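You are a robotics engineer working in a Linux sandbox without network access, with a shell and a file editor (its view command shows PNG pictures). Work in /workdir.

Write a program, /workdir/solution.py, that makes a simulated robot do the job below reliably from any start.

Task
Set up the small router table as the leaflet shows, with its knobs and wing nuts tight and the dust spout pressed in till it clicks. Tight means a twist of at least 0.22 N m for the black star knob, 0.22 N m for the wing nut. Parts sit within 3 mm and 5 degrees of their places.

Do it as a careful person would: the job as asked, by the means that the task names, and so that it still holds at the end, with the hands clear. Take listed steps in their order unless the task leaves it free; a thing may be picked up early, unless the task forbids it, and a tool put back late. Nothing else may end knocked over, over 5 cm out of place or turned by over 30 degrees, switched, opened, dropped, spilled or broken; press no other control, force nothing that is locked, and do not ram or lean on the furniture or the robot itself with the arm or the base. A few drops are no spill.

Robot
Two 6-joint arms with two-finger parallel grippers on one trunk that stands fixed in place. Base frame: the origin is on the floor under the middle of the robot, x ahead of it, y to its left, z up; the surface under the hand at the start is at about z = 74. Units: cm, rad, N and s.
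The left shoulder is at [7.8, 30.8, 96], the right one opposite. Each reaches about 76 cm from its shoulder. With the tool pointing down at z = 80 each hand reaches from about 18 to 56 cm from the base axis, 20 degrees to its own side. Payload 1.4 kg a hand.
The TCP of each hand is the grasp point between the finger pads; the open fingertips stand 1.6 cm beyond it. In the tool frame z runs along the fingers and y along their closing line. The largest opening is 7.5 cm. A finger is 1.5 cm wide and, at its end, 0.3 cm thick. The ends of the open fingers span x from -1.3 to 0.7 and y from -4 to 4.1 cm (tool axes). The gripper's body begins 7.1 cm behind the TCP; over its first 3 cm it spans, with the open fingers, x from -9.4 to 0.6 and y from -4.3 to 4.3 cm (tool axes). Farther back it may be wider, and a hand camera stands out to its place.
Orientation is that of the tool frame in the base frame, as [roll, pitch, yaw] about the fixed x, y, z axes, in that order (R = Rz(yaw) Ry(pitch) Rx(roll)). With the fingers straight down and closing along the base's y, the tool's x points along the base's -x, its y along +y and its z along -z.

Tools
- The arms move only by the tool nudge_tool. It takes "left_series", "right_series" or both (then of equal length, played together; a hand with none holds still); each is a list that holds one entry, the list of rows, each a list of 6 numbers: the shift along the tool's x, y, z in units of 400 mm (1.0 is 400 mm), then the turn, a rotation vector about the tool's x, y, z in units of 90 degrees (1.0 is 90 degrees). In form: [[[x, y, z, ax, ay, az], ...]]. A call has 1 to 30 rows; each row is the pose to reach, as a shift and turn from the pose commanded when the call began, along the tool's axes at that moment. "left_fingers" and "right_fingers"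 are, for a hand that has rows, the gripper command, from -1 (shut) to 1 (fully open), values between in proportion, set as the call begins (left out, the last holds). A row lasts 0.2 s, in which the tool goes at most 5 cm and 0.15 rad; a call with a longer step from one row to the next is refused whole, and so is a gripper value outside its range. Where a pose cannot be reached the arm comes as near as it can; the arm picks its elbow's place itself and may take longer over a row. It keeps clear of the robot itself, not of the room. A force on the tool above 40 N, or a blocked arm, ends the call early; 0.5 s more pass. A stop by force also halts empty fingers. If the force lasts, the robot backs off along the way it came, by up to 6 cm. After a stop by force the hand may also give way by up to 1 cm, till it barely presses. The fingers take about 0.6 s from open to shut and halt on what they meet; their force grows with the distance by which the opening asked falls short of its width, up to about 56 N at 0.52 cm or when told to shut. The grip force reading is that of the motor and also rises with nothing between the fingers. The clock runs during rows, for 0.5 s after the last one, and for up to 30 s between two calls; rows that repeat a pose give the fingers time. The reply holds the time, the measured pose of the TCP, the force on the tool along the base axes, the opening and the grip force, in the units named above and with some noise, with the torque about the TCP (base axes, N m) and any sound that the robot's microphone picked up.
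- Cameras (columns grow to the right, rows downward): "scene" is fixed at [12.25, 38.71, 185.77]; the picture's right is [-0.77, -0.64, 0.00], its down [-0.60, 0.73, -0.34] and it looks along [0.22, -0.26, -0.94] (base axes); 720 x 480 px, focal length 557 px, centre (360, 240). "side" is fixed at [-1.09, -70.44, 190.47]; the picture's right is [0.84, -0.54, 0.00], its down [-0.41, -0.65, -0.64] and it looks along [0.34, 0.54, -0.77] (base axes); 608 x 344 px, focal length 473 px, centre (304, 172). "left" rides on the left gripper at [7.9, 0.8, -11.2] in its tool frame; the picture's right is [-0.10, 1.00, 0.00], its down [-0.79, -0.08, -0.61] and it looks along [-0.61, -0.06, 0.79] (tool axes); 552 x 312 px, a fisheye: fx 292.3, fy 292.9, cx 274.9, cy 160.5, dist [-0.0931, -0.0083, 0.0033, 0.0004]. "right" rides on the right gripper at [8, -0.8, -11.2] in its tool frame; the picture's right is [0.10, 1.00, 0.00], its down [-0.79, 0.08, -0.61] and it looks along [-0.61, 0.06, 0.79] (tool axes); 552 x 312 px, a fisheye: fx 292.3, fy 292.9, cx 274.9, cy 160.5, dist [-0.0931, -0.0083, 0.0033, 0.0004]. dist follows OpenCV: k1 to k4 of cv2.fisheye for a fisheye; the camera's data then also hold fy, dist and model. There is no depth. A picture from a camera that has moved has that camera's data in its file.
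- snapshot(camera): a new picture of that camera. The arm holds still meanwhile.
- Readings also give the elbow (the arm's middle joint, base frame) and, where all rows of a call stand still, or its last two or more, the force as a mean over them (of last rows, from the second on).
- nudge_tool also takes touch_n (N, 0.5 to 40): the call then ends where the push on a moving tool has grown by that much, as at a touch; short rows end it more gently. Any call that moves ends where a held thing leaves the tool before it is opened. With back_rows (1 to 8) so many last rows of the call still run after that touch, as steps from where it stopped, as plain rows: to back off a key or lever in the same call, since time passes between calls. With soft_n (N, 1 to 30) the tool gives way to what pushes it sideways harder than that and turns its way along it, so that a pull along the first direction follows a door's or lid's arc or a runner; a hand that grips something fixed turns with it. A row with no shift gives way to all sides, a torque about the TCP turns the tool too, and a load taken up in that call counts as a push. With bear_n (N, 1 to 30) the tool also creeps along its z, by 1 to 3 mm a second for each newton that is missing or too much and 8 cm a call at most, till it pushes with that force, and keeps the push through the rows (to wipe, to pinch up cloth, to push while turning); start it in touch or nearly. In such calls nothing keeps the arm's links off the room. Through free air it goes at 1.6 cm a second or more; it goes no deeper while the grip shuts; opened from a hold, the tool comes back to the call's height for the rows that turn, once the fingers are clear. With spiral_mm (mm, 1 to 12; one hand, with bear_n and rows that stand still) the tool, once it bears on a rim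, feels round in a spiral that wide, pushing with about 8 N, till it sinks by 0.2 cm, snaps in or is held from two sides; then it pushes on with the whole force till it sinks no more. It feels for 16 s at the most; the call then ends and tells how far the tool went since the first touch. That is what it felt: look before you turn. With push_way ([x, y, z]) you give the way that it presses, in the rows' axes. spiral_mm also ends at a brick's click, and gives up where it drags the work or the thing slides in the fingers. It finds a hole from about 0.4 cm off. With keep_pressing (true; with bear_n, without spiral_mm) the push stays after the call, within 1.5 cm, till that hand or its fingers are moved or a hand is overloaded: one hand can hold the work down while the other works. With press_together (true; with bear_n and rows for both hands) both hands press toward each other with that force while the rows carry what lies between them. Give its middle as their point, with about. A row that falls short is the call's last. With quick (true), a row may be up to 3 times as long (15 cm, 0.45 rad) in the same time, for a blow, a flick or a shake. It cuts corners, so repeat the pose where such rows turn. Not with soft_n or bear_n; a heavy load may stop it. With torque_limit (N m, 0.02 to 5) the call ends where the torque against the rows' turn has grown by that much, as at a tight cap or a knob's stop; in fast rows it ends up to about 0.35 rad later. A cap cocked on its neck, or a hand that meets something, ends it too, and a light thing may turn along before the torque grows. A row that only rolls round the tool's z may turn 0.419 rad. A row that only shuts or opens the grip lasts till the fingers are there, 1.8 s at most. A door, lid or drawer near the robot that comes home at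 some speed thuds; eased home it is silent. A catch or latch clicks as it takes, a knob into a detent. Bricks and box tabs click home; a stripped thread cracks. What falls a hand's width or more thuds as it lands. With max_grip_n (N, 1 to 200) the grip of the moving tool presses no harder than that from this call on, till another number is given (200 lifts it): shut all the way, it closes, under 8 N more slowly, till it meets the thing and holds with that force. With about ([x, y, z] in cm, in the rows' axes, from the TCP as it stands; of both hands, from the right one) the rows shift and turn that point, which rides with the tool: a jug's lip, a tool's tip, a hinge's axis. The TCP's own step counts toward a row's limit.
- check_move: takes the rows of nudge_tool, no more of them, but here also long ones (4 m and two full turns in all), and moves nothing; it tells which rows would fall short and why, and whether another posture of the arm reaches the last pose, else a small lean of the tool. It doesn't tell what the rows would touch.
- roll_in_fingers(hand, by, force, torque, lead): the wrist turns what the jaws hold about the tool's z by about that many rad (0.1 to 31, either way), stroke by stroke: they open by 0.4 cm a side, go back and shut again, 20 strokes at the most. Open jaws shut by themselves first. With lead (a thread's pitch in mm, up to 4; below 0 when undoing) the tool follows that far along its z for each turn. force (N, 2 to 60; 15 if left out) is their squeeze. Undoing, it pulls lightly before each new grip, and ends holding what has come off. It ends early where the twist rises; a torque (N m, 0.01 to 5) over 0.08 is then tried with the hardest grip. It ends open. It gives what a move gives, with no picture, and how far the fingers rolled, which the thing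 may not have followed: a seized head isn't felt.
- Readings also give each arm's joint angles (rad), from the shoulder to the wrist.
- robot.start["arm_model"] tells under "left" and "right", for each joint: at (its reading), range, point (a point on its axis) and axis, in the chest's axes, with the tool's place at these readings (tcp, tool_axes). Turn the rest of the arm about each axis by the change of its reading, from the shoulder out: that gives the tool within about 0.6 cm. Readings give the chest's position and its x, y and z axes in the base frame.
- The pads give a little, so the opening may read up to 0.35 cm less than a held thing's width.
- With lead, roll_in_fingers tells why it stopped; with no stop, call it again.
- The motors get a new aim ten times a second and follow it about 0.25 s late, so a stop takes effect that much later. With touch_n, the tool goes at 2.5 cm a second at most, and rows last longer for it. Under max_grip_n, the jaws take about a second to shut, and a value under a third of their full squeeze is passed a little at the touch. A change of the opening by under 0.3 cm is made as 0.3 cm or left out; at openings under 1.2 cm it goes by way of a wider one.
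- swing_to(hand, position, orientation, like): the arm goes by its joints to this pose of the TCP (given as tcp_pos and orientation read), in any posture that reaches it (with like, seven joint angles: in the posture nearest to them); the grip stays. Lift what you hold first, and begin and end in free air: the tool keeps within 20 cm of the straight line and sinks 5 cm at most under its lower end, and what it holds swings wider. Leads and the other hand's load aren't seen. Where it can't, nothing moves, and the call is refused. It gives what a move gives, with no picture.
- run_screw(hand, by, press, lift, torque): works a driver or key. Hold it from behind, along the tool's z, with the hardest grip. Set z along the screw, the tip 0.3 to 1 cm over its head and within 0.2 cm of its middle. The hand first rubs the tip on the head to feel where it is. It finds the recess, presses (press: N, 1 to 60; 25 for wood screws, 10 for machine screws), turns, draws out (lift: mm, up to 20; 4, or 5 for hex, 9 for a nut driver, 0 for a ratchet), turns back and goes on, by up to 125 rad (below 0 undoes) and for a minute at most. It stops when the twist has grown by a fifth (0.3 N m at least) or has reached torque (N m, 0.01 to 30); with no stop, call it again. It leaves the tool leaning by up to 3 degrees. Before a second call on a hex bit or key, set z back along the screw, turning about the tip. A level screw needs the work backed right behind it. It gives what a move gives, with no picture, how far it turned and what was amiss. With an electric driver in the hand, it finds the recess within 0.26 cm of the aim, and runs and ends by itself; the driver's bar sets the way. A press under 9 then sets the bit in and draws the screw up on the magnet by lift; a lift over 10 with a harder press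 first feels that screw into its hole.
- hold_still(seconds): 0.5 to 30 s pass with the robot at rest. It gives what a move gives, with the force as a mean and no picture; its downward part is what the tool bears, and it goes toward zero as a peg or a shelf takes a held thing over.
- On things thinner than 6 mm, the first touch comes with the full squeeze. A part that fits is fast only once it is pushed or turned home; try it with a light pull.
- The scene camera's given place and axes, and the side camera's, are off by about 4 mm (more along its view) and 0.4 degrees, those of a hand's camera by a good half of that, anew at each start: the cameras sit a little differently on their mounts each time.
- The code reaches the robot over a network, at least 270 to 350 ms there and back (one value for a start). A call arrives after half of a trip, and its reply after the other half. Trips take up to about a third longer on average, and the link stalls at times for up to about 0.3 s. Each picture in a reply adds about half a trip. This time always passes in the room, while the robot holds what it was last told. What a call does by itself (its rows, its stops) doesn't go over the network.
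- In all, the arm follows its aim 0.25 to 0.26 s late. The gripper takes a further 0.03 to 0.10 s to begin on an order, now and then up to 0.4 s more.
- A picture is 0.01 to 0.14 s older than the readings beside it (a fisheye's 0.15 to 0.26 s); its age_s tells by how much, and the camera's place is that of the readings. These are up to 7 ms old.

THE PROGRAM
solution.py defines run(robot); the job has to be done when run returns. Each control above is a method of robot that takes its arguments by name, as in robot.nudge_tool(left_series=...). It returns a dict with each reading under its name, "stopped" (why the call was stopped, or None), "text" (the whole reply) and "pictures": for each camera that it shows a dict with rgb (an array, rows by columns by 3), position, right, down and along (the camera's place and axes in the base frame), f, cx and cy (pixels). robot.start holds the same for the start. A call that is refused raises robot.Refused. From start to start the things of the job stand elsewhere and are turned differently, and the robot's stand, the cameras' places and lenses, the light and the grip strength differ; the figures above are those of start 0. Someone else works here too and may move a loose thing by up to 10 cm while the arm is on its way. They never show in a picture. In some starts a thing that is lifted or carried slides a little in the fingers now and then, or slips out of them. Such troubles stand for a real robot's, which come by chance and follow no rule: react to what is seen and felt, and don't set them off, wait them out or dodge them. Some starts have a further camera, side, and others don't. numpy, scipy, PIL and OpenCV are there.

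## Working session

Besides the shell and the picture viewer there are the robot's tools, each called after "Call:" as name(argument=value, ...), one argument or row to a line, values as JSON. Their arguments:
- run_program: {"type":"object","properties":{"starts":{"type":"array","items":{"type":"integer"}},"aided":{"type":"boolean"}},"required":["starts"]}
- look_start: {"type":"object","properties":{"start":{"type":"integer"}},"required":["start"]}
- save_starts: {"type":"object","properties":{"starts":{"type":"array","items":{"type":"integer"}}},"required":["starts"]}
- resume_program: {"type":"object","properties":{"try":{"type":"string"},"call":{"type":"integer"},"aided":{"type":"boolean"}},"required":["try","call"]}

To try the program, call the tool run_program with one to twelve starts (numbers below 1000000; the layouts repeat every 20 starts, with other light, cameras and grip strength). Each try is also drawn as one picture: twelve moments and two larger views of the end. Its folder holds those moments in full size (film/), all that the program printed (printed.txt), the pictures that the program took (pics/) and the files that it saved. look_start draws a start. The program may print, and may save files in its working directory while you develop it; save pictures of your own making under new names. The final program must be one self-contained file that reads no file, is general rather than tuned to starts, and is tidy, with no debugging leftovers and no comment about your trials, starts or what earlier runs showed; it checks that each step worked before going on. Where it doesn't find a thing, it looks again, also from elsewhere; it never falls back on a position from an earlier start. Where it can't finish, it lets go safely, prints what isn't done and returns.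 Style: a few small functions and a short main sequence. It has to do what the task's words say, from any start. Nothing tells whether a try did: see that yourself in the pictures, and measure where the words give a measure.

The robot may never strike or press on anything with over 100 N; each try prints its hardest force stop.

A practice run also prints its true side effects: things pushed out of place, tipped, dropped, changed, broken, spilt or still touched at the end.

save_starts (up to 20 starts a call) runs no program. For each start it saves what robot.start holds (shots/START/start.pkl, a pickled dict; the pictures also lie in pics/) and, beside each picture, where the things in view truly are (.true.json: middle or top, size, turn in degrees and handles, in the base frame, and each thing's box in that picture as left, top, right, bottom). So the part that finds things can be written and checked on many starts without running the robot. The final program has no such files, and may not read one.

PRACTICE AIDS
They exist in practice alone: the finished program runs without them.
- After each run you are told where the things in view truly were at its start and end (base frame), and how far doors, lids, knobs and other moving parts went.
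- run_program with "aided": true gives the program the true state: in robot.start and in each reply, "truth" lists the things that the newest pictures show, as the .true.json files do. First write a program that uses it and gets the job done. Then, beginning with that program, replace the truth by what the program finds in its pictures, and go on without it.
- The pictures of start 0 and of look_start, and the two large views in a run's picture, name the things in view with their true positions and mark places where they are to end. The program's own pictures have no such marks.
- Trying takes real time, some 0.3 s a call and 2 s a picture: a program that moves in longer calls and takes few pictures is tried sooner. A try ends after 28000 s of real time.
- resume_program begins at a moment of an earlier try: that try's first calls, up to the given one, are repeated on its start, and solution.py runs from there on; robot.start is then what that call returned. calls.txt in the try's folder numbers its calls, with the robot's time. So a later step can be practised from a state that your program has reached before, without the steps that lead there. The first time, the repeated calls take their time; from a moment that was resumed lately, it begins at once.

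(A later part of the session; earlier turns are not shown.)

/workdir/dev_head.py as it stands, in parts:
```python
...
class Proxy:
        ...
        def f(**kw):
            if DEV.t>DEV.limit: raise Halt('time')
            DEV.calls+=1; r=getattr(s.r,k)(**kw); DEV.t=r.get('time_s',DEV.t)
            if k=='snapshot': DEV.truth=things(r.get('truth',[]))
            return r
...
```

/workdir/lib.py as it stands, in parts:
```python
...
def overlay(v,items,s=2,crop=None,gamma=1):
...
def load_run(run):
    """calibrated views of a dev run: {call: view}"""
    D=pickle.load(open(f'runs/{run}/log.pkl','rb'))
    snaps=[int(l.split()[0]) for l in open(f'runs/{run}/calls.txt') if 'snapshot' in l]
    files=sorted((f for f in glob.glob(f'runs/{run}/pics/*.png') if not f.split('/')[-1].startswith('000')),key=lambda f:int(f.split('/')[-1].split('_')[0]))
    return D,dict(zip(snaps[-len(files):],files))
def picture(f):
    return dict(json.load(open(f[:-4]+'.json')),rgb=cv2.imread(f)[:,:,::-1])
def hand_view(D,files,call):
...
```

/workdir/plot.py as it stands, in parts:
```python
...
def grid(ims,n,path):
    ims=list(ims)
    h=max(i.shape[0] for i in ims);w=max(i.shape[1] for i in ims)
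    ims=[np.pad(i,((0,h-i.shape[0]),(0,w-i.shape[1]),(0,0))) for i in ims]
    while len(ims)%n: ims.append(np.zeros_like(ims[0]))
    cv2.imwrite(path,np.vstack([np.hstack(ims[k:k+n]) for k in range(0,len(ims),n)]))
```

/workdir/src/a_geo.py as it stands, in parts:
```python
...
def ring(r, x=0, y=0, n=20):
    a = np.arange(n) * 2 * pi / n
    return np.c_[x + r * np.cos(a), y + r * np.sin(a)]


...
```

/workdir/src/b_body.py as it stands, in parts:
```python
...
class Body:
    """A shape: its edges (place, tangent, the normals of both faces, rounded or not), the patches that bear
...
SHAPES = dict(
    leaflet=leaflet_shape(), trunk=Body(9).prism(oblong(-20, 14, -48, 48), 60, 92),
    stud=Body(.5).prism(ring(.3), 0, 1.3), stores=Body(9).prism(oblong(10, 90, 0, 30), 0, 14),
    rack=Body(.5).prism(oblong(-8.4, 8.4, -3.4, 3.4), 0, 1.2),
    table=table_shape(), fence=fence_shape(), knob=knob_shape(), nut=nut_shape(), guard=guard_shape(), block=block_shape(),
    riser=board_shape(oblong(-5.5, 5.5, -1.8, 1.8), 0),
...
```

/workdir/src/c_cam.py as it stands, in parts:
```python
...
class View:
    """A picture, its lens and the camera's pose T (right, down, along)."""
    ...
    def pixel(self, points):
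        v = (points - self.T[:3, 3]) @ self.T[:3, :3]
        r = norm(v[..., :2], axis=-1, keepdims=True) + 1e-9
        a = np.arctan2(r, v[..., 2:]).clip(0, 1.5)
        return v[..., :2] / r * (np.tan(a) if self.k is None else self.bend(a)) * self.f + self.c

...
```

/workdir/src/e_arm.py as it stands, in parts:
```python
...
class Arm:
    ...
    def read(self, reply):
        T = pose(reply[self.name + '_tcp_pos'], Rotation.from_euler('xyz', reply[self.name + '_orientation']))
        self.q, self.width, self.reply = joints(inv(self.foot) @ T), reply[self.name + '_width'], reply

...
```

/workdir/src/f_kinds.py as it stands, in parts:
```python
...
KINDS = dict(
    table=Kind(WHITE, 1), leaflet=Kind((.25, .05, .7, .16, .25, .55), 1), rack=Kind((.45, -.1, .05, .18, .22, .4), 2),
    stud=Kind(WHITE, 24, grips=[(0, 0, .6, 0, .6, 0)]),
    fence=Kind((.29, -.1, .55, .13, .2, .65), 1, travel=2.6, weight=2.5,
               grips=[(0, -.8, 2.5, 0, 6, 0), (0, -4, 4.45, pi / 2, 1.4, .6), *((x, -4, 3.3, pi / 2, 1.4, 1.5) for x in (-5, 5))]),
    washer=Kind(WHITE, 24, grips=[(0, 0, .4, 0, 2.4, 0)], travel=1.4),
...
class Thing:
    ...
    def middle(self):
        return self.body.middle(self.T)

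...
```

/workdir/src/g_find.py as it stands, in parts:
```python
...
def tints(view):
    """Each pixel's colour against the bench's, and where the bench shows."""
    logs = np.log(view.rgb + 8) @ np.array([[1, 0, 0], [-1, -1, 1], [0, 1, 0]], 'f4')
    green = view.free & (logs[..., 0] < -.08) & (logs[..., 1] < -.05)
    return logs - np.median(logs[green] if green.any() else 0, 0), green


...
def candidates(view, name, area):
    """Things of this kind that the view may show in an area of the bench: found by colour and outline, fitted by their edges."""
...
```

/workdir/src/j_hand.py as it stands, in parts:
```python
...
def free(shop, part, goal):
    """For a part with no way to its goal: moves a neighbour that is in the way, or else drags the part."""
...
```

```bash
cd /workdir && grep -v "follow\|route\|noted\|table left\|table right" runs/023_start1/log.txt | cut -c1-175 | tail -n +15 | head -150
```

```text
[33 96] STATE 0
[33 96] examine fence [48.82 49.41 76.36]
[37 114] plan fence [48.9  49.39] 16 cost 1.5 left first 0.0 to goal 0.0 lean 10.0 10.0
[39 122] part fence share 0.93 moved [ 0.14  0.53  0.78  0.22 -0.13  0.17] truth [ 8.11 -4.67  0.82] tilt 0.1/0 yaw -4.5/-4.0
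[39 122] learn left 0.1 [ 0.    0.    0.82  0.99 -2.23  0.  ]
[41 124] part fence share 0.89 moved [-1.2   1.15 -0.01 -0.07 -0.01  0.16] truth [ 6.67 -3.41  0.41] tilt 0.1/0 yaw -4.3/-4.0
[41 124] learn left 0.0 [ 0.    0.    0.41 -0.22 -2.01 -0.  ]
[43 128] grip fence 5.98 F [-0.6, -1.6, 3.7] M [-0.14, -0.05, -0.02] w 5.98 lag [  5.  25.  10. -15. -18.  11.]
[45 130] held fence share 0.87 moved [-0.43 -0.08  0.07 -0.13 -0.02 -0.21] truth [ 8.1  -3.71  0.43] tilt 0.5/1 yaw -4.2/-4.0 w 5.98
[45 130] STATE held
[49 142] learn left 1.0 [ 0.46 -1.15  0.69 -1.69 -5.43 -4.45]
[49 142] held fence share 0.91 moved [-0.01 -0.06 -0.17 -0.02 -0.05 -0.  ] truth [ 6.5  -4.97  1.03] tilt 0.1/0 yaw -84.4/-84.0 w 5.98
[51 143] learn left 0.1 [ 0.02 -0.08 -0.2   0.16 -1.14  2.03]
[51 143] held fence share 0.91 moved [-0.02 -0.04  0.01  0.   -0.    0.01] truth [ 6.29 -5.03 -0.44] tilt 0.1/0 yaw -84.7/-84.0 w 5.98
[55 149] peck fence 0 [ 0.21 -0.33 19.6  -0.51 -2.48 -1.45] F [0.2, 0.0, -1.5] M [-0.01, 0.08, 0.0] w 5.98 lag [  0.  14.   4. -17.   0.  -0.] TRUE [ 0.79 -0.49 19.  ] tilt 0 
[56 152] press 0 [ 0.34  0.43  0.92 -0.54 -2.59  1.25] F [0.3, -0.7, 1.4] M [0.3, 0.18, 0.12] w 5.98 lag [ -1.  17.   8. -23.   0.   0.]
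[60 157] learn left 14.9 [  0.37  -0.11  -0.53  -3.06 -19.41  -3.08]
[60 157] check fence 0.94 [ 0.34  0.19 -1.27  0.04  0.93  0.1 ] TRUE [ 0.79 -0.49 -0.  ] tilt 0 yaw -1.0
[60 157] STATE 1
[60 157] examine washer [ 28.1  -11.48  74.4 ]
[65 174] plan washer [ 27.86 -11.74] 16 cost 2.2 left first 0.0 to goal 0.7 lean 10.0 10.0
[70 196] part washer share 0.9 moved [ 3.64 -0.36 -0.36 -0.04 -0.05 -0.03] truth [ 5.23 -4.75  0.02] tilt 0.1/0 yaw -0.0/-96.0
[70 196] learn left 0.0 [ 0.    0.    0.02  0.93 -2.15 -0.  ]
[72 198] part washer share 0.81 moved [ 1.88  1.52 -0.66  0.25 -0.33  0.18] truth [ 7.09 -3.24 -0.65] tilt 0.5/0 yaw 0.1/-96.0
[72 198] learn left 0.0 [ 0.    0.   -0.65  5.42 -7.84 -0.  ]
[74 202] grip washer 2.18 F [-0.9, -1.1, 6.3] M [0.07, 0.07, 0.05] w 2.18 lag [  6.  32.  13. -19. -22.   8.]
[76 204] held washer share 0.56 moved [-0.19 -0.14 -0.4  -0.    0.45  0.  ] truth [ 5.77 -3.49  0.11] tilt 0.2/0 yaw -0.2/-97.0 w 2.18
[76 204] STATE held
[79 212] learn left 0.7 [ 0.36  0.59  0.24 -0.75 -1.27  7.35]
[79 212] held washer share 0.73 moved [-0.05  0.55  0.01  0.03 -2.08 -0.01] truth [ 7.72 -4.45 -0.12] tilt 2.2/1 yaw -85.1/178.0 w 2.18
[81 214] learn left 0.8 [ 0.68 -0.65 -0.08  0.36 -3.62 -2.02]
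[81 214] held washer share 0.65 moved [-0.16 -0.69  0.49 -0.04  1.54  0.01] truth [ 7.43 -5.87 -1.81] tilt 1.7/2 yaw -84.5/178.0 w 2.18
[85 220] peck washer 0 [ 0.64 -0.85  7.6   0.85  1.1  -1.5 ] F [-0.2, 0.7, 2.4] M [0.05, 0.06, -0.01] w 2.18 lag [ -5.  22.  25. -28.   0. -16.] TRUE [ 0.39 -0.08  9.  ] tilt 
[86 222] press 0 [ 1.31  0.51  0.87 -2.34 -2.23  1.03] F [2.5, -0.4, 1.2] M [0.0, 0.08, 0.01] w 2.18 lag [  4.  -5.  20. -26.  -1.  -1.]
[90 227] learn left 1.1 [ 0.53  0.94 -0.23 -2.39 -3.88  1.24]
[90 227] check washer 0.83 [ 0.27  0.18 -0.89 -0.09 -0.32  0.11] TRUE [ 0.39 -0.08 -0.  ] tilt 0 yaw -99.0
[90 227] STATE 2
[90 227] examine washer [56.53  4.28 74.4 ]
[92 232] plan washer [56.78  4.02] 16 cost 4.9 left first 0.9 to [38.  43.5] 0.3 lean 41.0 41.0
[94 238] part washer share 0.78 moved [ 3.95  2.68 -1.1   0.13 -0.28 -0.22] truth [ 9.75 -4.15 -1.09] tilt 0.4/0 yaw 9.8/-142.0
[94 238] learn left 0.2 [ 0.    0.   -1.09  2.51 -5.67 -0.  ]
[96 240] part washer share 0.82 moved [ 0.72  2.58  0.39 -0.04 -0.14 -0.07] truth [10.62 -1.53 -0.53] tilt 0.5/0 yaw 9.8/-142.0
[96 240] learn left 0.0 [ 0.    0.   -0.53  1.85 -8.37 -0.  ]
[98 244] grip washer 2.27 F [-4.5, 3.6, 1.9] M [0.02, -0.02, 0.03] w 2.27 lag [  8.  30. -17. -18.  20.  14.]
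[100 246] held washer share 0.79 moved [-0.79 -0.24 -0.6  -0.03  0.23  0.03] truth [ 9.77 -4.73  1.35] tilt 0.4/0 yaw 9.7/-142.0 w 2.27
[103 257] held washer share 0.79 moved [-0.08 -0.29  0.12  0.02 -0.19 -0.02] truth [ 7.02 -6.94 -1.34] tilt 0.3/0 yaw -75.0/133.0 w 2.27
[107 265] examine washer [37.91 43.64 74.4 ]
[109 272] plan washer [37.72 44.05] 16 cost 2.2 left first 0.0 to goal 0.7 lean 10.0 10.0
[111 278] part washer share 0.79 moved [ 0.57  2.18 -1.2   0.11 -0.03  0.77] truth [ 5.73 -1.29 -1.3 ] tilt 0.2/0 yaw 0.8/133.0
[111 278] learn left 0.2 [ 0.    0.   -1.3   2.21 -2.54 -0.  ]
[113 280] part washer share 0.64 moved [ 0.16  0.91 -1.56  0.02 -0.46  1.4 ] truth [ 5.83 -0.4  -2.69] tilt 0.6/0 yaw 2.3/133.0
[113 280] learn left 0.9 [  0.     0.    -2.69   2.97 -10.79  -0.  ]
[115 284] grip washer 2.18 F [-0.7, -0.9, 8.8] M [-0.03, -0.03, -0.03] w 2.18 lag [  6.  30.  12. -37. -11. -14.]
[117 286] held washer share 0.5 moved [-0.42 -0.96 -0.59 -0.03  0.52  0.01] truth [ 7.75 -1.75 -1.64] tilt 0.4/1 yaw 2.4/134.0 w 2.18
[117 286] STATE held
[121 299] learn left 1.1 [-1.8   0.77 -0.07  0.83  2.41 -1.55]
[121 299] held washer share 0.61 moved [-0.12  1.09  0.54  0.04  0.99 -0.01] truth [ 5.9  -4.91 -1.79] tilt 1.1/0 yaw -145.0/-13.0 w 2.18
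[123 301] learn left 0.6 [-0.12 -0.02 -0.57  0.48  3.31  0.95]
[123 301] held washer share 0.72 moved [ 0.11 -0.04  0.05  0.02 -0.93 -0.  ] truth [ 6.4  -4.87 -2.16] tilt 0.9/1 yaw -144.8/-13.0 w 2.18
[127 306] peck washer 0 [ 1.27 -0.54 13.27 -3.06 -1.78 -5.96] F [1.5, 0.3, 8.8] M [-0.09, 0.06, 0.01] w 2.18 lag [ -6.  28.  33. -43. -19.  -5.] TRUE [ 2.39  2.13 15.  ] tilt 
[130 310] peck washer 1 [ 1.07 -0.41 13.44 -1.29 -0.47 -2.32] F [2.3, 0.7, 10.2] M [-0.18, 0.06, -0.06] w 2.18 lag [ -6.  28.  33. -44. -17. -18.] TRUE [ 2.39  2.13 15.  ] til
[133 314] peck washer 2 [-0.72 -0.41 13.34 -1.31 -0.45 -1.29] F [-0.4, -0.1, 8.0] M [-0.15, -0.01, -0.04] w 2.18 lag [ -6.  35.  22. -39. -17. -17.] TRUE [ 1.39  2.13 15.  ] t
[136 318] peck washer 3 [-1.66 -0.32 13.25 -2.26  3.74  1.19] F [0.2, 0.5, 8.7] M [-0.07, 0.04, 0.02] w 2.18 lag [ -0.  34.  23. -43.  -1.  17.] TRUE [-0.61  2.13 15.  ] tilt 
[139 322] peck washer 4 [-2.34 -0.87 13.29 -0.09  5.99  0.33] F [-0.4, 0.3, 7.6] M [-0.11, 0.03, 0.0] w 2.18 lag [ -4.  35.  22. -45. -16.   2.] TRUE [-1.61  2.13 15.  ] tilt 
[141 324] learn left 0.3 [-0.07 -0.26 -0.39 -0.52  1.62 -1.12]
[141 324] held washer share 0.71 moved [-0.04  0.06 -0.07  0.    1.39 -0.  ] truth [ 6.05 -5.34 -2.28] tilt 1.4/0 yaw -144.8/-13.0 w 2.18
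[143 326] learn left 0.2 [ 0.41  0.3   0.04  1.49 -0.22  0.38]
[143 326] held washer share 0.77 moved [ 0.1  -0.05 -0.01 -0.   -1.42  0.  ] truth [ 6.23 -4.82 -2.07] tilt 1.1/1 yaw -145.0/-13.0 w 2.18
[147 332] peck washer 5 [ 0.01 -0.68 12.36 -4.08 -5.15 -2.48] F [0.3, 0.7, 7.4] M [-0.16, 0.05, -0.07] w 2.18 lag [ -7.  35.  17. -31. -21. -19.] TRUE [ 0.39  1.13 15.  ] tilt
[150 336] peck washer 6 [-0.39  0.8  12.81 -2.68 -0.9   3.36] F [-0.2, -0.4, 6.7] M [-0.13, 0.04, -0.02] w 2.18 lag [ -3.  33.  23. -38. -19. -16.] TRUE [ 1.39  1.13 15.  ] ti
[153 340] peck washer 7 [ 1.16  1.34 12.73 -2.41 -2.91  3.84] F [2.0, 0.3, 10.1] M [-0.11, 0.06, -0.04] w 2.18 lag [ -3.  29.  30. -38. -19. -16.] TRUE [ 4.39  2.13 15.  ] til
[156 344] peck washer 8 [-0.65  0.05 12.72 -2.29 -3.04 -1.73] F [-1.4, -0.1, 6.6] M [-0.13, 0.02, -0.03] w 2.18 lag [ -1.  36.  18. -34. -19. -19.] TRUE [ 2.39  2.13 15.  ] ti
[159 348] peck washer 9 [ 0.38 -0.65 12.45 -1.71 -7.53 -1.14] F [1.3, -0.9, 8.8] M [-0.12, 0.06, 0.01] w 2.18 lag [  0.  37.  15. -27. -18.  15.] TRUE [ 2.39  2.13 15.  ] tilt
[161 350] learn left 0.7 [-0.64 -0.72 -0.31 -0.16  2.58 -3.4 ]
[161 350] held washer share 0.75 moved [-0.09 -0.05  0.11 -0.01  0.92  0.  ] truth [ 6.17 -6.35 -2.27] tilt 0.8/0 yaw -144.9/-13.0 w 2.18
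[163 352] learn left 0.4 [ 0.48  0.89  0.01  1.43 -0.3   2.59]
[163 352] held washer share 0.8 moved [-0.    0.06 -0.02  0.03  0.29 -0.01] truth [ 6.29 -4.92 -1.13] tilt 0.6/1 yaw -144.9/-13.0 w 2.18
[167 357] peck washer 10 [ 0.33  0.4  12.69  4.23 -2.99 -0.31] F [0.5, 1.0, 7.5] M [-0.04, 0.06, -0.04] w 2.18 lag [ -5.  33.  23. -34.  20. -15.] TRUE [ 0.39  4.13 15.  ] til
[170 361] peck washer 11 [-1.64  1.53 12.55  3.28  4.23  4.38] F [-1.3, 0.4, 5.6] M [-0.01, 0.04, -0.03] w 2.18 lag [ -2.  32.  23. -41.  20.   2.] TRUE [-1.61  4.13 15.  ] ti
[173 365] peck washer 12 [-1.3   1.47 12.75  3.25  3.98  3.58] F [-0.8, 1.6, 7.0] M [-0.03, -0.01, -0.02] w 2.18 lag [ -8.  31.  25. -42.  20. -15.] TRUE [-0.61  4.13 15.  ] t
[176 370] peck washer 13 [ 0.16  1.76 12.7   3.11 -2.69  4.29] F [0.0, 1.5, 6.6] M [-0.1, 0.06, -0.04] w 2.18 lag [ -9.  33.  23. -35.  19.   1.] TRUE [ 1.39  4.13 15.  ] tilt
[179 373] peck washer 14 [-0.63  1.29 12.78  3.84 -0.85  4.43] F [1.6, 2.2, 9.4] M [-0.08, 0.03, -0.08] w 2.18 lag [ -8.  34.  21. -36.  20. -13.] TRUE [ 1.39  3.13 15.  ] til
[181 375] learn left 0.3 [-0.3  -0.33 -0.58 -0.43  0.3  -0.27]
[181 375] held washer share 0.73 moved [-0.09  0.02  0.1  -0.02  0.11  0.  ] truth [ 6.15 -6.17 -2.22] tilt 0.4/1 yaw -145.1/-13.0 w 2.18
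[183 377] learn left 0.5 [ 0.35 -0.94  0.44 -0.25  0.33 -2.37]
[183 377] held washer share 0.73 moved [ 0.19  0.03 -0.19  0.03 -0.6  -0.01] truth [ 7.24 -5.86 -1.12] tilt 0.4/1 yaw -144.6/-13.0 w 2.18
[187 383] peck washer 15 [-0.31  0.37 12.44 -5.06  1.94  2.51] F [0.1, 0.4, 7.0] M [-0.14, 0.07, -0.02] w 2.18 lag [ -9.  29.  28. -42. -21.  -1.] TRUE [ 3.39  2.13 15.  ] til
[190 387] peck washer 16 [-1.21 -0.63 12.73 -5.12  2.66  0.29] F [0.1, 0.3, 6.9] M [-0.1, 0.02, -0.08] w 2.18 lag [ -7.  32.  24. -42. -21. -17.] TRUE [ 2.39  2.13 15.  ] tilt
[193 391] peck washer 17 [-0.41 -1.64 12.44 -2.55 -1.94 -0.14] F [0.7, 0.1, 7.6] M [-0.15, 0.08, -0.08] w 2.18 lag [ -4.  34.  19. -34. -19. -14.] TRUE [ 1.39  2.13 15.  ] til
[196 394] peck washer 18 [-2.39 -1.76 12.6  -3.44  4.93  1.72] F [-1.8, 0.2, 6.7] M [-0.09, 0.03, -0.04] w 2.18 lag [ -4.  35.  18. -41. -19. -12.] TRUE [-1.61  2.13 15.  ] ti
[199 398] peck washer 19 [-0.45  0.65 12.52 -3.03  2.13  3.04] F [-0.4, -0.1, 6.5] M [-0.1, 0.01, -0.01] w 2.18 lag [ -2.  29.  27. -42. -19.   0.] TRUE [-1.61  2.13 15.  ] ti
[201 400] learn left 0.4 [-0.64  0.1  -0.35  0.22  1.87 -0.17]
[201 400] held washer share 0.67 moved [-0.09 -0.11  0.19 -0.03  0.61  0.01] truth [ 6.26 -6.4  -2.63] tilt 0.5/1 yaw -144.9/-13.0 w 2.18
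[203 402] learn left 0.2 [ 0.25  0.71  0.13 -0.46 -0.31  1.85]
[203 402] held washer share 0.71 moved [ 0.04  0.08 -0.11  0.03  0.   -0.01] truth [ 6.4  -5.59 -1.52] tilt 0.4/1 yaw -145.1/-13.0 w 2.18
[207 408] peck washer 20 [ 0.29  0.91 12.79  2.39 -5.29  1.56] F [-0.9, -0.1, 6.0] M [-0.01, 0.03, -0.05] w 2.18 lag [  5.  35.  20. -31.  18.   0.] TRUE [-1.61  2.13 15.  ] t
[210 412] peck washer 21 [ 0.6   0.74 12.97  3.33 -4.87  1.33] F [0.0, -0.2, 7.4] M [-0.06, 0.02, 0.03] w 2.18 lag [ -6.  34.  22. -33.  19.  17.] TRUE [-0.61  2.13 15.  ] til
[213 416] peck washer 22 [-2.28  1.03 13.03  1.08  3.5   7.54] F [-1.3, 1.4, 7.0] M [-0.01, 0.01, -0.04] w 2.18 lag [ -2.  36.  19. -40.  17. -11.] TRUE [-2.61  1.13 15.  ] ti
[216 420] peck washer 23 [-2.08  0.75 13.02  0.93  5.37  3.  ] F [-1.9, 0.1, 6.9] M [-0.04, 0.02, -0.07] w 2.18 lag [ -1.  33.  23. -44.  17. -15.] TRUE [-1.61  1.13 15.  ] ti
[219 424] peck washer 24 [-0.69 -0.68  5.79 -3.37  0.8  -4.05] F [0.2, 0.9, 1.7] M [0.05, 0.06, -0.02] w 2.18 lag [ -6.  24.   8. -17.  13.  -3.] TRUE [1.39 0.13 8.  ] tilt 1 
[220 426] press 0 [-0.77  0.43 -0.35 -2.65 -0.98  2.31] F [0.4, -0.4, 1.2] M [-0.03, 0.06, -0.04] w 2.18 lag [ -2.  29.  10. -21. -19. -16.]
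[224 430] learn left 0.2 [ 0.21  0.39 -0.3  -0.37  0.37  1.67]
[224 430] check washer 1.0 [ 0.02  0.07 -0.87 -0.53 -0.07  0.13] TRUE [ 1.39  0.13 -0.  ] tilt 0 yaw 131.0
[224 430] STATE 3
[224 430] examine knob [ 31.17 -23.59  75.15]
[228 447] plan knob [ 30.98 -23.52] 44 cost 2.4 left first 0.1 to goal 0.9 lean 26.0 26.0
[232 469] part knob share 0.49 moved [ 0.32 -2.86  3.74  0.03  0.37 -1.6 ] truth [ 2.17 -5.03  3.87] tilt 0.4/0 yaw 23.8/-96.0
[232 469] learn left 1.8 [ 0.    0.    3.87  0.98  7.36 -0.  ]
[234 471] part knob share 0.48 moved [ 2.23  0.2   0.51  0.09 -0.23  0.03] truth [ 4.35 -4.37  3.32] tilt 0.3/0 yaw 23.8/-96.0
[234 471] learn left 1.4 [ 0.    0.    3.32  4.64  2.76 -0.  ]
[236 475] grip knob 3.51 F [-3.8, 6.2, 1.2] M [-0.05, 0.0, 0.05] w 3.51 lag [  0.  29. -17.  15.   1.  15.]
[238 477] held knob share 0.52 moved [ 0.1   0.18 -0.81  0.04 -1.54 -0.  ] truth [ 2.89 -4.1   3.98] tilt 1.2/0 yaw 23.6/-96.0 w 3.51
[238 477] STATE held
[242 488] learn left 0.9 [ 1.03 -1.01  0.52  0.73 -0.19 -3.64]
[242 488] held knob share 0.47 moved [-0.16 -0.04  0.    0.01 -0.14 -0.01] truth [ 4.01 -4.79  2.64] tilt 0.2/1 yaw 95.0/-25.0 w 3.51
[244 490] learn left 1.9 [ 1.01 -0.05  0.42 -2.71 -5.1  -1.25]
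[244 490] held knob share 0.44 moved [-0.49  0.17 -0.12 -0.01 -0.44  0.01] truth [ 5.99 -4.6   3.97] tilt 0.6/0 yaw 95.1/-25.0 w 3.51
[248 495] peck knob 0 [-1.78  0.79  7.39  4.59  6.33 -0.11] F [-2.0, 0.0, 8.3] M [0.0, 0.11, -0.01] w 3.51 lag [  0.  33.  31. -54.   1. -16.] TRUE [1.18 1.35 7.  ] tilt 0 yaw
[250 500] pull 0.7714681580173135 0.8338735209639339 F [0.2, 0.5, -9.4] M [-0.04, -0.19, 0.07] w 3.51 lag [ -5. -37. -42.  45.  15.  16.]
[252 506] screw 1.31 6.74 [-1.82  1.35  0.58  6.88  6.33 11.01] F [-5.4, 1.3, -0.5] M [0.23, 0.12, 0.08] w 3.51 lag [  6.  32. -25.  21. -12.  28.]
[258 525] screw 1.38 6.1 [-2.42  0.2  -0.16  3.13  9.19  5.01] F [-6.7, 0.9, 0.9] M [0.1, -0.07, 0.07] w 3.51 lag [  7.  29. -23.  18. -16.  23.]
[263 543] screw 1.37 5.48 [-2.61 -0.61 -0.37 -0.85 13.63  7.45] F [-7.8, -0.6, 0.8] M [0.35, -0.22, 0.08] w 3.51 lag [  7.  25. -17.  14. -22.  24.]
[268 560] screw 1.38 4.85 [-3.24 -0.69 -0.47 -0.4   8.98 -0.24] F [-6.9, -1.1, 0.5] M [0.3, -0.27, 0.07] w 3.51 lag [  8.  32. -30.  22. -19.  18.]
[273 579] screw 1.37 4.23 [-2.9  -0.73 -0.01 -2.33 10.08  4.59] F [-6.2, -0.8, -0.6] M [0.31, 0.01, 0.08] w 3.51 lag [  7.  31. -26.  20. -22.  22.]
[278 596] screw 1.37 3.6 [-3.19 -1.28 -0.35 -3.53 13.03 17.23] F [-4.2, -1.8, 0.6] M [0.5, 0.34, 0.13] w 3.51 lag [  8.  32. -30.  26. -25.  36.]
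[283 614] screw 1.38 2.98 [-2.86 -0.69 -0.87 -1.02  8.45  8.36] F [-5.8, -1.2, 0.3] M [0.49, 0.06, 0.08] w 3.51 lag [  8.  34. -34.  29. -20.  27.]
[288 632] screw 1.37 2.35 [-3.03 -1.17 -0.29 -5.24 13.78 12.71] F [-5.9, -0.3, -0.3] M [0.45, 0.22, 0.1] w 3.51 lag [  7.  30. -26.  21. -26.  29.]
[293 650] screw 1.38 1.73 [-2.73 -0.7  -0.69 -2.66 14.6  17.72] F [-5.7, -2.1, 0.4] M [0.47, 0.33, 0.08] w 3.51 lag [  6.  28. -24.  22. -25.  35.]
[298 668] screw 0.88 1.2 [-0.8  -1.29 -0.74 -2.9   1.72 14.31] F [-2.9, -0.4, 0.0] M [0.26, 0.48, 0.09] w 3.51 lag [  8.  31. -31.  37.  15.  34.]
[299 669] screw 1.18 1.14 [-2.13 -1.04 -0.71 -2.3   6.69  6.4 ] F [-5.0, 0.4, -1.2] M [0.07, 0.01, 0.06] w 3.51 lag [  8.  31. -29.  27.  12.  25.]
[304 682] screw -1.66 1.08 [-0.4   2.2  -0.71  2.32  2.13 10.72] F [4.4, -2.2, -0.2] M [-0.11, -0.2, 0.07] w 3.51 lag [ -2. -40.  13. -27.  18.  24.]
[305 684] screw -1.36 1.02 [-0.04  2.   -0.68  3.46  0.56 11.32] F [3.7, -2.9, -0.2] M [-0.14, -0.21, 0.11] w 3.51 lag [  4. -39.  15. -26.  21.  25.]
[306 685] screw -1.06 0.96 [ 0.32  1.53 -0.86  1.24  0.32 12.79] F [3.3, -2.5, 0.4] M [-0.13, -0.21, 0.12] w 3.51 lag [  4. -38.  15. -25.  20.  26.]
[307 687] screw -0.76 0.9 [ 0.38  0.97 -0.54 -0.85 -2.33  7.85] F [4.9, -2.6, 0.0] M [0.11, 0.31, 0.09] w 3.51 lag [  5. -34.  10. -18.  18.  22.]
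[308 689] screw -0.46 0.84 [ 0.36  0.69 -0.89 -0.86  2.37  9.85] F [2.9, -2.0, -0.1] M [-0.03, -0.06, 0.1] w 3.51 lag [  4. -38.  17. -24.  18.  24.]
[309 690] screw -0.16 0.78 [ 0.6  -0.08 -0.29 -2.42  0.02 14.68] F [-3.6, 0.5, 0.6] M [0.02, 0.01, 0.15] w 3.51 lag [  6.  24. -21.  27.  20.  30.]
[310 692] screw 0.14 0.72 [ 0.56 -0.6  -0.22 -4.29 -0.23 27.68] F [-3.2, 0.2, 0.3] M [0.13, 0.22, 0.28] w 3.51 lag [  7.  27. -25.  34.  23.  45.]
[311 694] screw 0.44 0.66 [ 0.25 -0.66 -0.52  0.99  5.48 41.1 ] F [-7.6, 1.4, -0.7] M [-0.06, -0.61, 0.6] w 3.51 lag [  9.  25. -22.  33.  28.  60.]
[315 698] learn left 0.8 [-0.94  0.28 -0.81 -2.4  -0.87  0.8 ]
[315 698] check knob 0.52 [  0.51  -0.39   1.38   0.16  -0.54 -68.11] TRUE [1.18 0.35 0.  ] tilt 0 yaw 172.0
[315 698] STATE 4
[315 698] examine knob [ 43.12 -19.49  75.16]
[320 718] plan knob [ 42.9  -19.42] 44 cost 3.0 right first 0.0 to [40.5  1. ] 0.0 lean 10.0 10.0
[322 724] part knob share 0.49 moved [ 1.25  1.64 -3.02 -0.05 -0.29 -2.11] truth [ 3.21 -0.58 -2.55] tilt 0.4/0 yaw 1.9/-57.0
[322 724] learn right 0.6 [ 0.    0.   -2.55 -0.06 -6.55 -0.  ]
[324 726] part knob share 0.54 moved [-2.19 -2.54  3.36 -0.13  0.5   1.38] truth [ 1.81 -3.07  1.82] tilt 0.1/0 yaw 3.2/-57.0
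[324 726] learn right 0.4 [ 0.    0.    1.82 -1.25  0.56 -0.  ]
[326 730] grip knob 3.53 F [-3.7, -1.6, 0.6] M [-0.08, 0.04, -0.06] w 3.53 lag [  9.  28. -19. -18. -17.  -8.]
[328 732] held knob share 0.52 moved [-0.71  0.03 -0.37 -0.08  0.98  0.12] truth [ 3.36 -3.61  1.44] tilt 1.7/2 yaw 3.6/-56.0 w 3.53
[331 741] held knob share 0.5 moved [-0.1   0.1   0.31  0.05  0.06 -0.01] truth [ 2.71 -3.46  0.5 ] tilt 0.5/2 yaw -97.6/-157.0 w 3.51
```

```bash
cd /workdir && grep -v "follow\|route\|noted\|table left\|table right\|screw\|learn" runs/023_start1/log.txt | cut -c1-200 | sed -n '/^\[331 /,$p'; grep screw runs/023_start1/log.txt | tail -4 | cut -c1-160; sed -n 250,262p runs/023_start1/calls.txt
```

```text
[331 741] held knob share 0.5 moved [-0.1   0.1   0.31  0.05  0.06 -0.01] truth [ 2.71 -3.46  0.5 ] tilt 0.5/2 yaw -97.6/-157.0 w 3.51
[335 749] examine knob [40.53  1.12 75.15]
[340 768] plan knob [40.5  1.1] 44 cost 1.5 left first 0.0 to goal 0.0 lean 10.0 10.0
[342 774] part knob share 0.26 moved [-0.38 -1.22 -5.04  0.24  0.09 -1.78] truth [ 3.66 -6.26 -5.03] tilt 0.3/0 yaw 26.8/-157.0
[344 776] part knob share 0.14 moved [-4.47  8.45 -1.14  0.09 -0.03 -0.16] truth [-0.79  2.22 -6.  ] tilt 0.4/0 yaw 26.7/-157.0
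[344 776] TROUBLE the knob is not where it was
[353 795] table seen scene 0.5050382 [-0.18 -0.    0.    0.    0.   -0.  ]
[354 795] table seen side 0.4605416 [-0.16 -0.05  0.    0.    0.    0.  ]
[354 795] examine knob [40.71  1.12 75.15]
[357 813] plan knob [40.53  1.06] 44 cost 1.5 left first 0.0 to goal 0.0 lean 10.0 10.0
[359 819] part knob share 0.24 moved [-3.19  2.9  -2.69  0.15  0.01  2.42] truth [ 1.15 -2.5  -2.7 ] tilt 0.2/0 yaw 31.5/-157.0
[359 819] TROUBLE the knob is not where it was
[368 838] table seen scene 0.5050269 [-0.18 -0.    0.    0.    0.   -0.  ]
[369 838] table seen side 0.4602021 [-0.16 -0.06  0.    0.    0.    0.  ]
[369 838] examine knob [40.7   1.18 75.15]
[372 855] plan knob [40.52  1.05] 44 cost 1.5 left first 0.0 to goal 0.0 lean 10.0 10.0
[374 861] part knob share 0.43 moved [-0.13  0.42  1.38 -0.3  -0.06 -4.14] truth [ 4.05 -4.96  1.45] tilt 0.2/0 yaw 24.1/-157.0
[376 863] part knob share 0.46 moved [-0.94  2.26  1.65  0.11  0.05 -1.7 ] truth [ 3.11 -2.75  3.04] tilt 0.1/0 yaw 22.4/-157.0
[378 867] grip knob 3.51 F [-0.6, 1.1, 4.6] M [-0.03, -0.01, 0.05] w 3.51 lag [ -5.  25.  17. -27.  20.  12.]
[380 869] held knob share 0.5 moved [-0.58  0.08  0.55  0.05  1.92  0.01] truth [ 5.07 -2.81  1.82] tilt 2.2/1 yaw 22.2/-157.0 w 3.51
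[380 869] STATE held
[384 880] held knob share 0.58 moved [-0.02 -0.05  0.02 -0.01  0.06 -0.01] truth [ 5.55 -3.87  2.9 ] tilt 0.4/2 yaw 154.9/-25.0 w 3.51
[386 882] held knob share 0.58 moved [ 0.09  0.08 -0.1   0.02  0.14  0.01] truth [ 6.39 -3.93  3.06] tilt 0.2/2 yaw 155.2/-24.0 w 3.51
[390 888] peck knob 0 [-0.27 -0.93  8.83 -4.72  1.32 -0.29] F [0.6, -0.1, 8.3] M [-0.15, 0.07, -0.05] w 3.51 lag [ -0.  33.  35. -53. -21. -16.] TRUE [0.36 0.19 7.  ] tilt 0 yaw -180.0
[392 892] pull 0.8544994457062387 0.9192105516362687 F [-1.5, -1.1, -9.9] M [0.0, -0.07, 0.05] w 3.51 lag [  5. -37. -37.  42. -17.  18.]
[456 1085] check knob 0.61 [  0.07  -0.23   1.22  -0.43   0.67 -67.75] TRUE [0.36 0.19 0.  ] tilt 0 yaw 113.0
[456 1085] STATE 5
[456 1085] examine spout [59.16 72.47 75.91]
[460 1099] table seen scene 0.47877133 [-0.2 -0.1  0.   0.   0.   0. ]
[461 1099] table seen side 0.437944 [-0.16 -0.16 -0.    0.    0.    0.  ]
[461 1099] examine spout [59.15 72.45 75.91]
[465 1121] table seen scene 0.47840458 [-0.2 -0.1  0.   0.   0.   0. ]
[466 1121] table seen side 0.4356915 [-0.16 -0.16  0.    0.    0.    0.  ]
[466 1121] examine spout [59.16 72.47 75.9 ]
[470 1144] table seen scene 0.48044148 [-0.21 -0.1   0.    0.    0.    0.  ]
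[471 1144] table seen side 0.43546733 [-0.16 -0.16 -0.    0.    0.    0.  ]
[471 1144] examine spout [59.15 72.44 75.91]
[473 1159] TROUBLE no spout is to be found
[473 1159] HALT troubles
[473 1159] END real 1682 cpu 78
[449 1075] screw -0.46 0.84 [-0.73 -1.23 -0.28 -1.48  2.7   3.04] F [5.9, -0.7, -0.2] M [0.14, 0.31, 0.06] w 3.51 lag [ -4. -35.  14. -26.  16.  21.]
[450 1077] screw -0.16 0.78 [-0.8   0.09 -0.24 -1.56  1.94 14.15] F [4.8, -1.4, -0.9] M [0.49, -0.11, 0.05] w 3.51 lag [  5. -34.  14. -25.  17.  29.]
[451 1079] screw 0.14 0.72 [-0.84 -1.47 -0.21 -0.   -0.19 24.29] F [4.4, -1.4, -0.3] M [0.13, 0.08, 0.28] w 3.51 lag [ -3. -31.   9. -21.  22.  43.]
[452 1080] screw 0.44 0.66 [-0.39  0.37 -0.23 -1.26  2.29 62.41] F [-5.4, -1.5, -0.6] M [0.4, -0.37, 0.55] w 3.51 lag [  5.  24. -20.  24.  27.  76.]
250 500.3 s nudge_tool
251 501.7 s nudge_tool
252 505.7 s nudge_tool
253 506.9 s nudge_tool
254 508.3 s nudge_tool
255 515.1 s nudge_tool
256 516.5 s nudge_tool
257 520.8 s nudge_tool
258 524.8 s nudge_tool
259 526.0 s nudge_tool
260 527.4 s nudge_tool
261 534.3 s nudge_tool
262 535.7 s nudge_tool
```

```bash
cd /workdir && cat > sv.py <<'E'
exec(open('lib.py').read())
run=sys.argv[1]; D,files=load_run(run); ims=[]; import os
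for call in map(int,sys.argv[2:]):
    S=[s for s in D['shots'] if s['call']==call]
    v=View(picture(files[call])); items=[]
    for s in S:
        v.T=s['cam']; v.free=np.unpackbits(s['free'])[:v.free.size].reshape(v.free.shape)>0
        b=SHAPES[s['name']]
        if s.get('body'): b=Body(1); b.__dict__.update(s['body'])
        if s['T'] is not None: items.append((b,s['T'],inv(s['cam'])@s['T']))
    items=[(b,v.T@rel) for b,T,rel in items]
    im=overlay(v,items if not os.environ.get('RAW') else [],float(os.environ.get('S',1.5)),gamma=float(os.environ.get('G',.8))); cv2.putText(im,str(call),(5,20),0,.7,(0,255,255),2); ims.append(im)
grid(ims,int(os.environ.get('N',2)),'view/sv.png')
E
python3 sv.py 023_start1 60 141 342 344 386 458; grep -n "^\[45[6-9]\|^\[46[0-4]" runs/023_start1/log.txt | cut -c1-170 | head -30
```

```text
607:[456 1085] table left share 0.77 sd [0.13 0.12 0.2  1.74 1.62 1.02]
608:[456 1085] learn left 0.5 [ 0.72  0.73 -0.28  0.44 -0.91 -3.72]
609:[456 1085] check knob 0.61 [  0.07  -0.23   1.22  -0.43   0.67 -67.75] TRUE [0.36 0.19 0.  ] tilt 0 yaw 113.0
610:[456 1085] STATE 5
611:[456 1085] examine spout [59.16 72.47 75.91]
612:[456 1085] route left [53.76 68.59 79.54] len 49.0 gap [2.57 3.36] 3.1
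613:[457 1091]    follow left 18 miss [ 0.46 -1.42  1.04 -4.25  2.64 -3.63]
614:[458 1091] route left [ 10.67  56.96 102.  ] len 64.0 gap [4. 4.] 4.0
615:[459 1099]    follow left 23 miss [-0.74  0.46  0.79  3.98  1.08 -2.23]
616:[460 1099] table seen scene 0.47877133 [-0.2 -0.1  0.   0.   0.   0. ]
617:[460 1099]    noted riser [35.06 70.42 74.59] 0.81 [0.82 0.99] [ 8.56 -3.76 -0.09] tilt 0.1/0 yaw 79.6/80.0
618:[460 1099]    noted rack [53.34 -8.56 74.6 ] 0.75 [0.86 0.81] None
619:[460 1099]    noted featherboard [45.59 60.2  74.6 ] 0.73 [0.81 0.87] [ 6.92 -5.02 -0.  ] tilt 0.2/0 yaw 8.1/8.0
620:[460 1099]    noted guard [37.88 -5.43 75.28] 0.7 [0.74 0.92] [ 3.82 -2.26 -0.2 ] tilt 21.0/21 yaw -0.8/0.0
621:[460 1099]    noted block [ 36.46 -15.39  75.79] 0.68 [0.8  0.79] [ 3.55 -2.92 -0.12] tilt 0.1/0 yaw 18.5/18.0
622:[460 1099]    noted nut [45.29 -5.48 74.62] 0.62 [0.66 0.92] [ 4.   -2.71 -0.84] tilt 89.9/90 yaw 136.2/139.0
623:[460 1099]    noted nut [65.21 -8.86 74.61] 0.61 [0.67 0.87] [ 4.25 -3.56 -0.92] tilt 90.0/90 yaw 107.5/108.0
624:[460 1099]    noted spout [59.15 72.45 75.91] 0.57 [0.68 0.77] [ 7.49 -5.46  0.14] tilt 94.3/94 yaw 170.6/-10.0
625:[461 1099] table seen side 0.437944 [-0.16 -0.16 -0.    0.    0.    0.  ]
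626:[461 1099]    noted rack [52.95 -8.23 74.57] 0.79 [0.86 0.89] None
627:[461 1099] examine spout [59.15 72.45 75.91]
628:[461 1099] route left [53.75 68.57 79.55] len 64.0 gap [4.   3.41] 3.5
629:[462 1114]    follow left 23 miss [-0.15  0.69  3.47 -3.36 -4.37  1.01]
630:[463 1114] route left [ 10.67  56.96 102.  ] len 63.0 gap [4. 4.] 3.8
631:[464 1121]    follow left 23 miss [-1.6  -0.31  0.38  0.81  0.41  0.13]
```

View /workdir/view/sv.png

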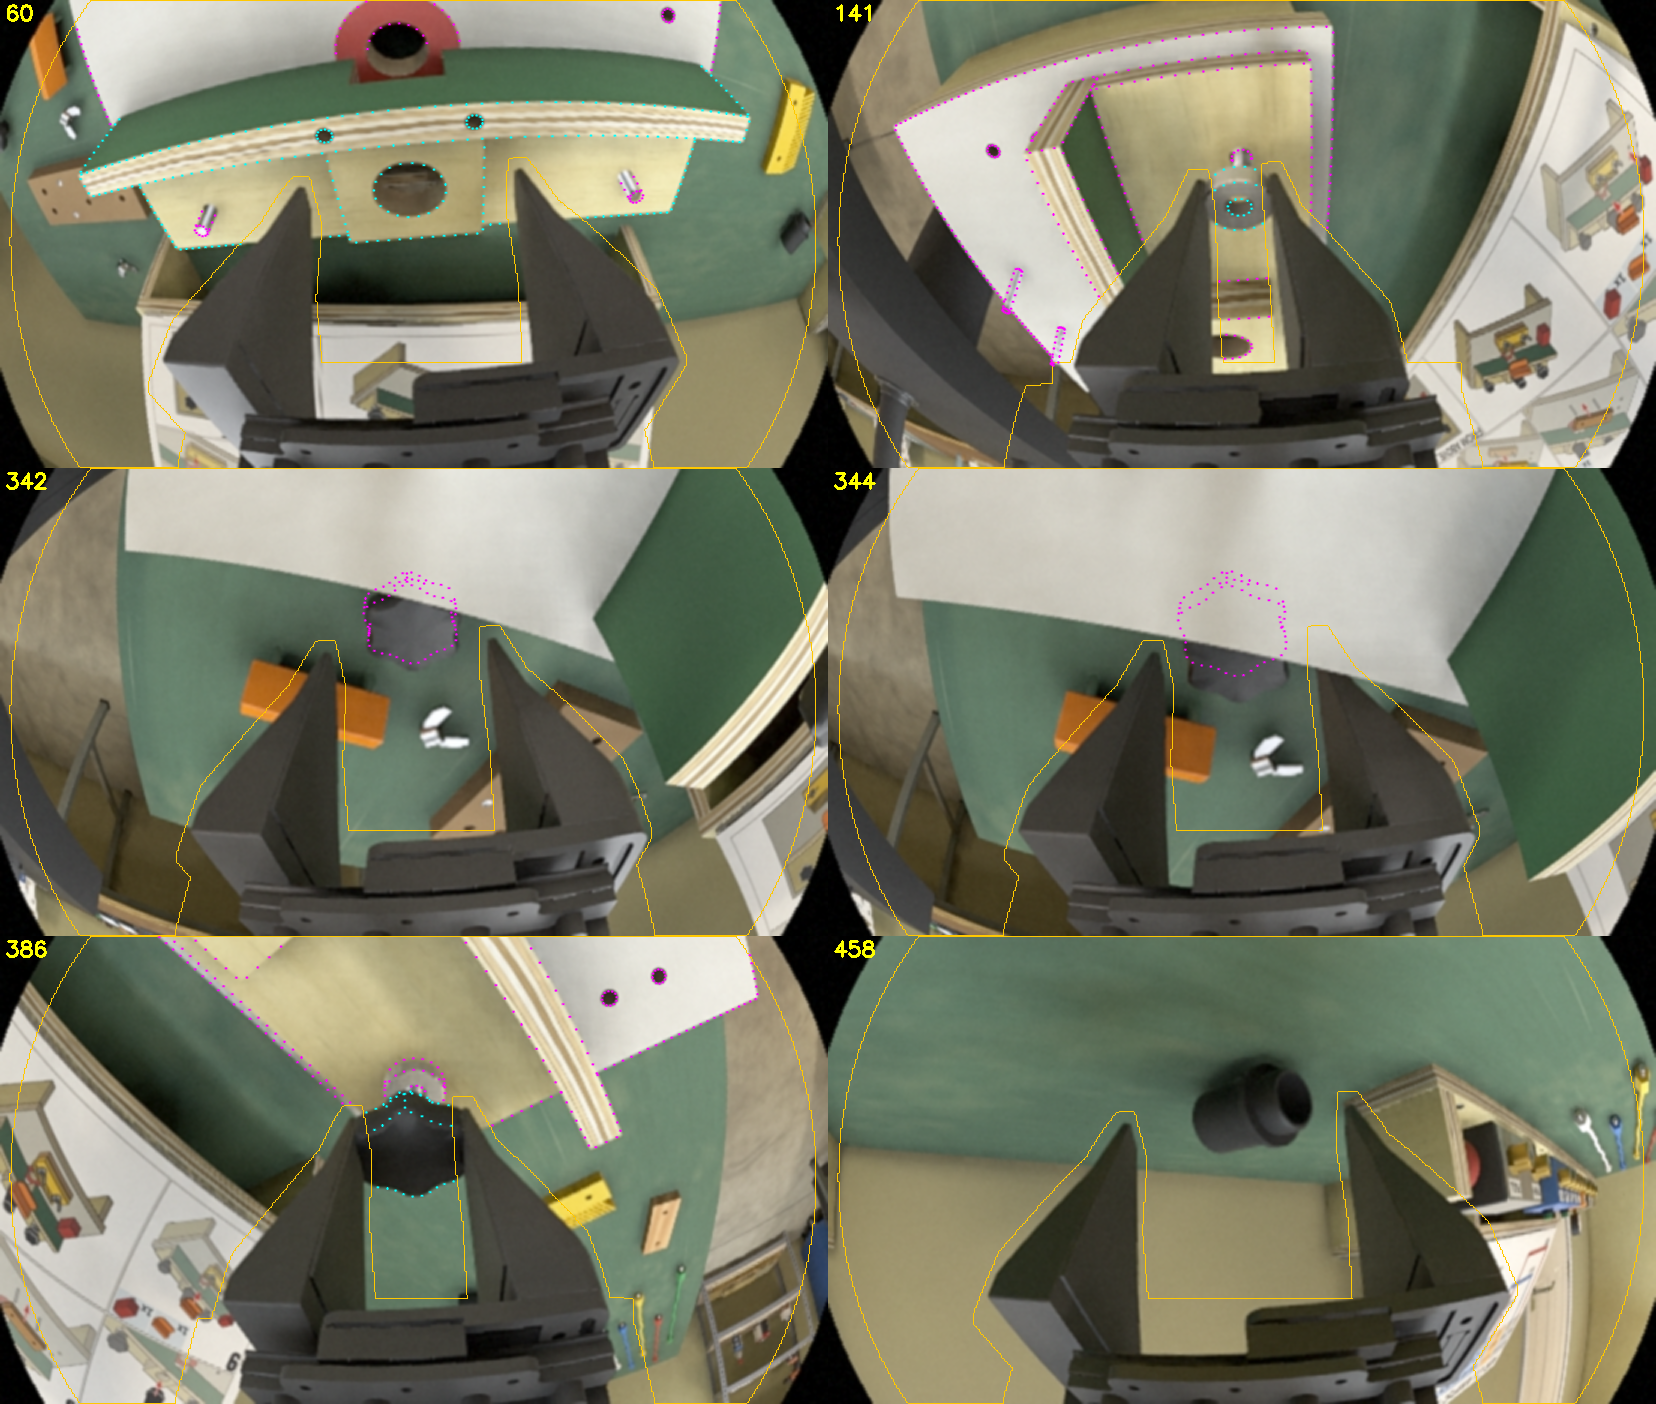

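```bash
cd /workdir && cat > t21.py <<'E'
exec(open('lib.py').read())
run,call,name=sys.argv[1],int(sys.argv[2]),sys.argv[3]; c=[float(x) for x in sys.argv[4:6]]
D,files=load_run(run); v=hand_view(D,files,call); k=KINDS[name]
t,g=tints(v); like=v.free/(1+(((t-k.colour[:3])/k.colour[3:])**2).sum(-1)**3)
u=v.pixel(np.array([*c,75.5])).astype(int); print(v.T[:3,3],u,t[u[1]-12:u[1]+13:8,u[0]-24:u[0]+25:12].reshape(-1,3).T,v.rgb[u[1],u[0]],np.median(v.rgb[g],0))
F=candidates(v,name,ring(10,*c)); print([(f.middle(),f.score,f.dev) for f in F])
grid([overlay(v,[(f.body,f.T) for f in F],1.5),cv2.cvtColor(cv2.resize((like*255).astype('u1'),None,fx=1.5,fy=1.5),8)],2,'view/sv.png')
E
python3 t21.py 023_start1 458 spout 59.1 72.5
```

```text
[43.26 60.78 83.5 ] [278 105] [[ 0.03  0.02  0.17  0.17  0.23  0.08 -0.01  0.19  0.18  0.32  0.16  0.13  0.29  0.22  0.26  0.17  0.19  0.21  0.2   0.22]
 [ 0.02 -0.    0.07 -0.05  0.13 -0.01 -0.02  0.07 -0.02  0.21 -0.01  0.04  0.15  0.07  0.08  0.06  0.12  0.13  0.18  0.2 ]
 [-0.69 -1.34 -1.62 -1.67 -1.21 -1.1  -1.77 -1.8  -1.67 -1.83 -1.65 -1.58 -1.57 -1.41 -2.06 -1.28 -1.19 -1.07 -0.98 -0.98]] [11.48 11.88  9.36] [74.59 97.42 76.04]
[(array([60.84, 73.44, 75.76]), np.float32(0.21731316), (0.5219831331571541, np.float32(0.16617452)))]
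```

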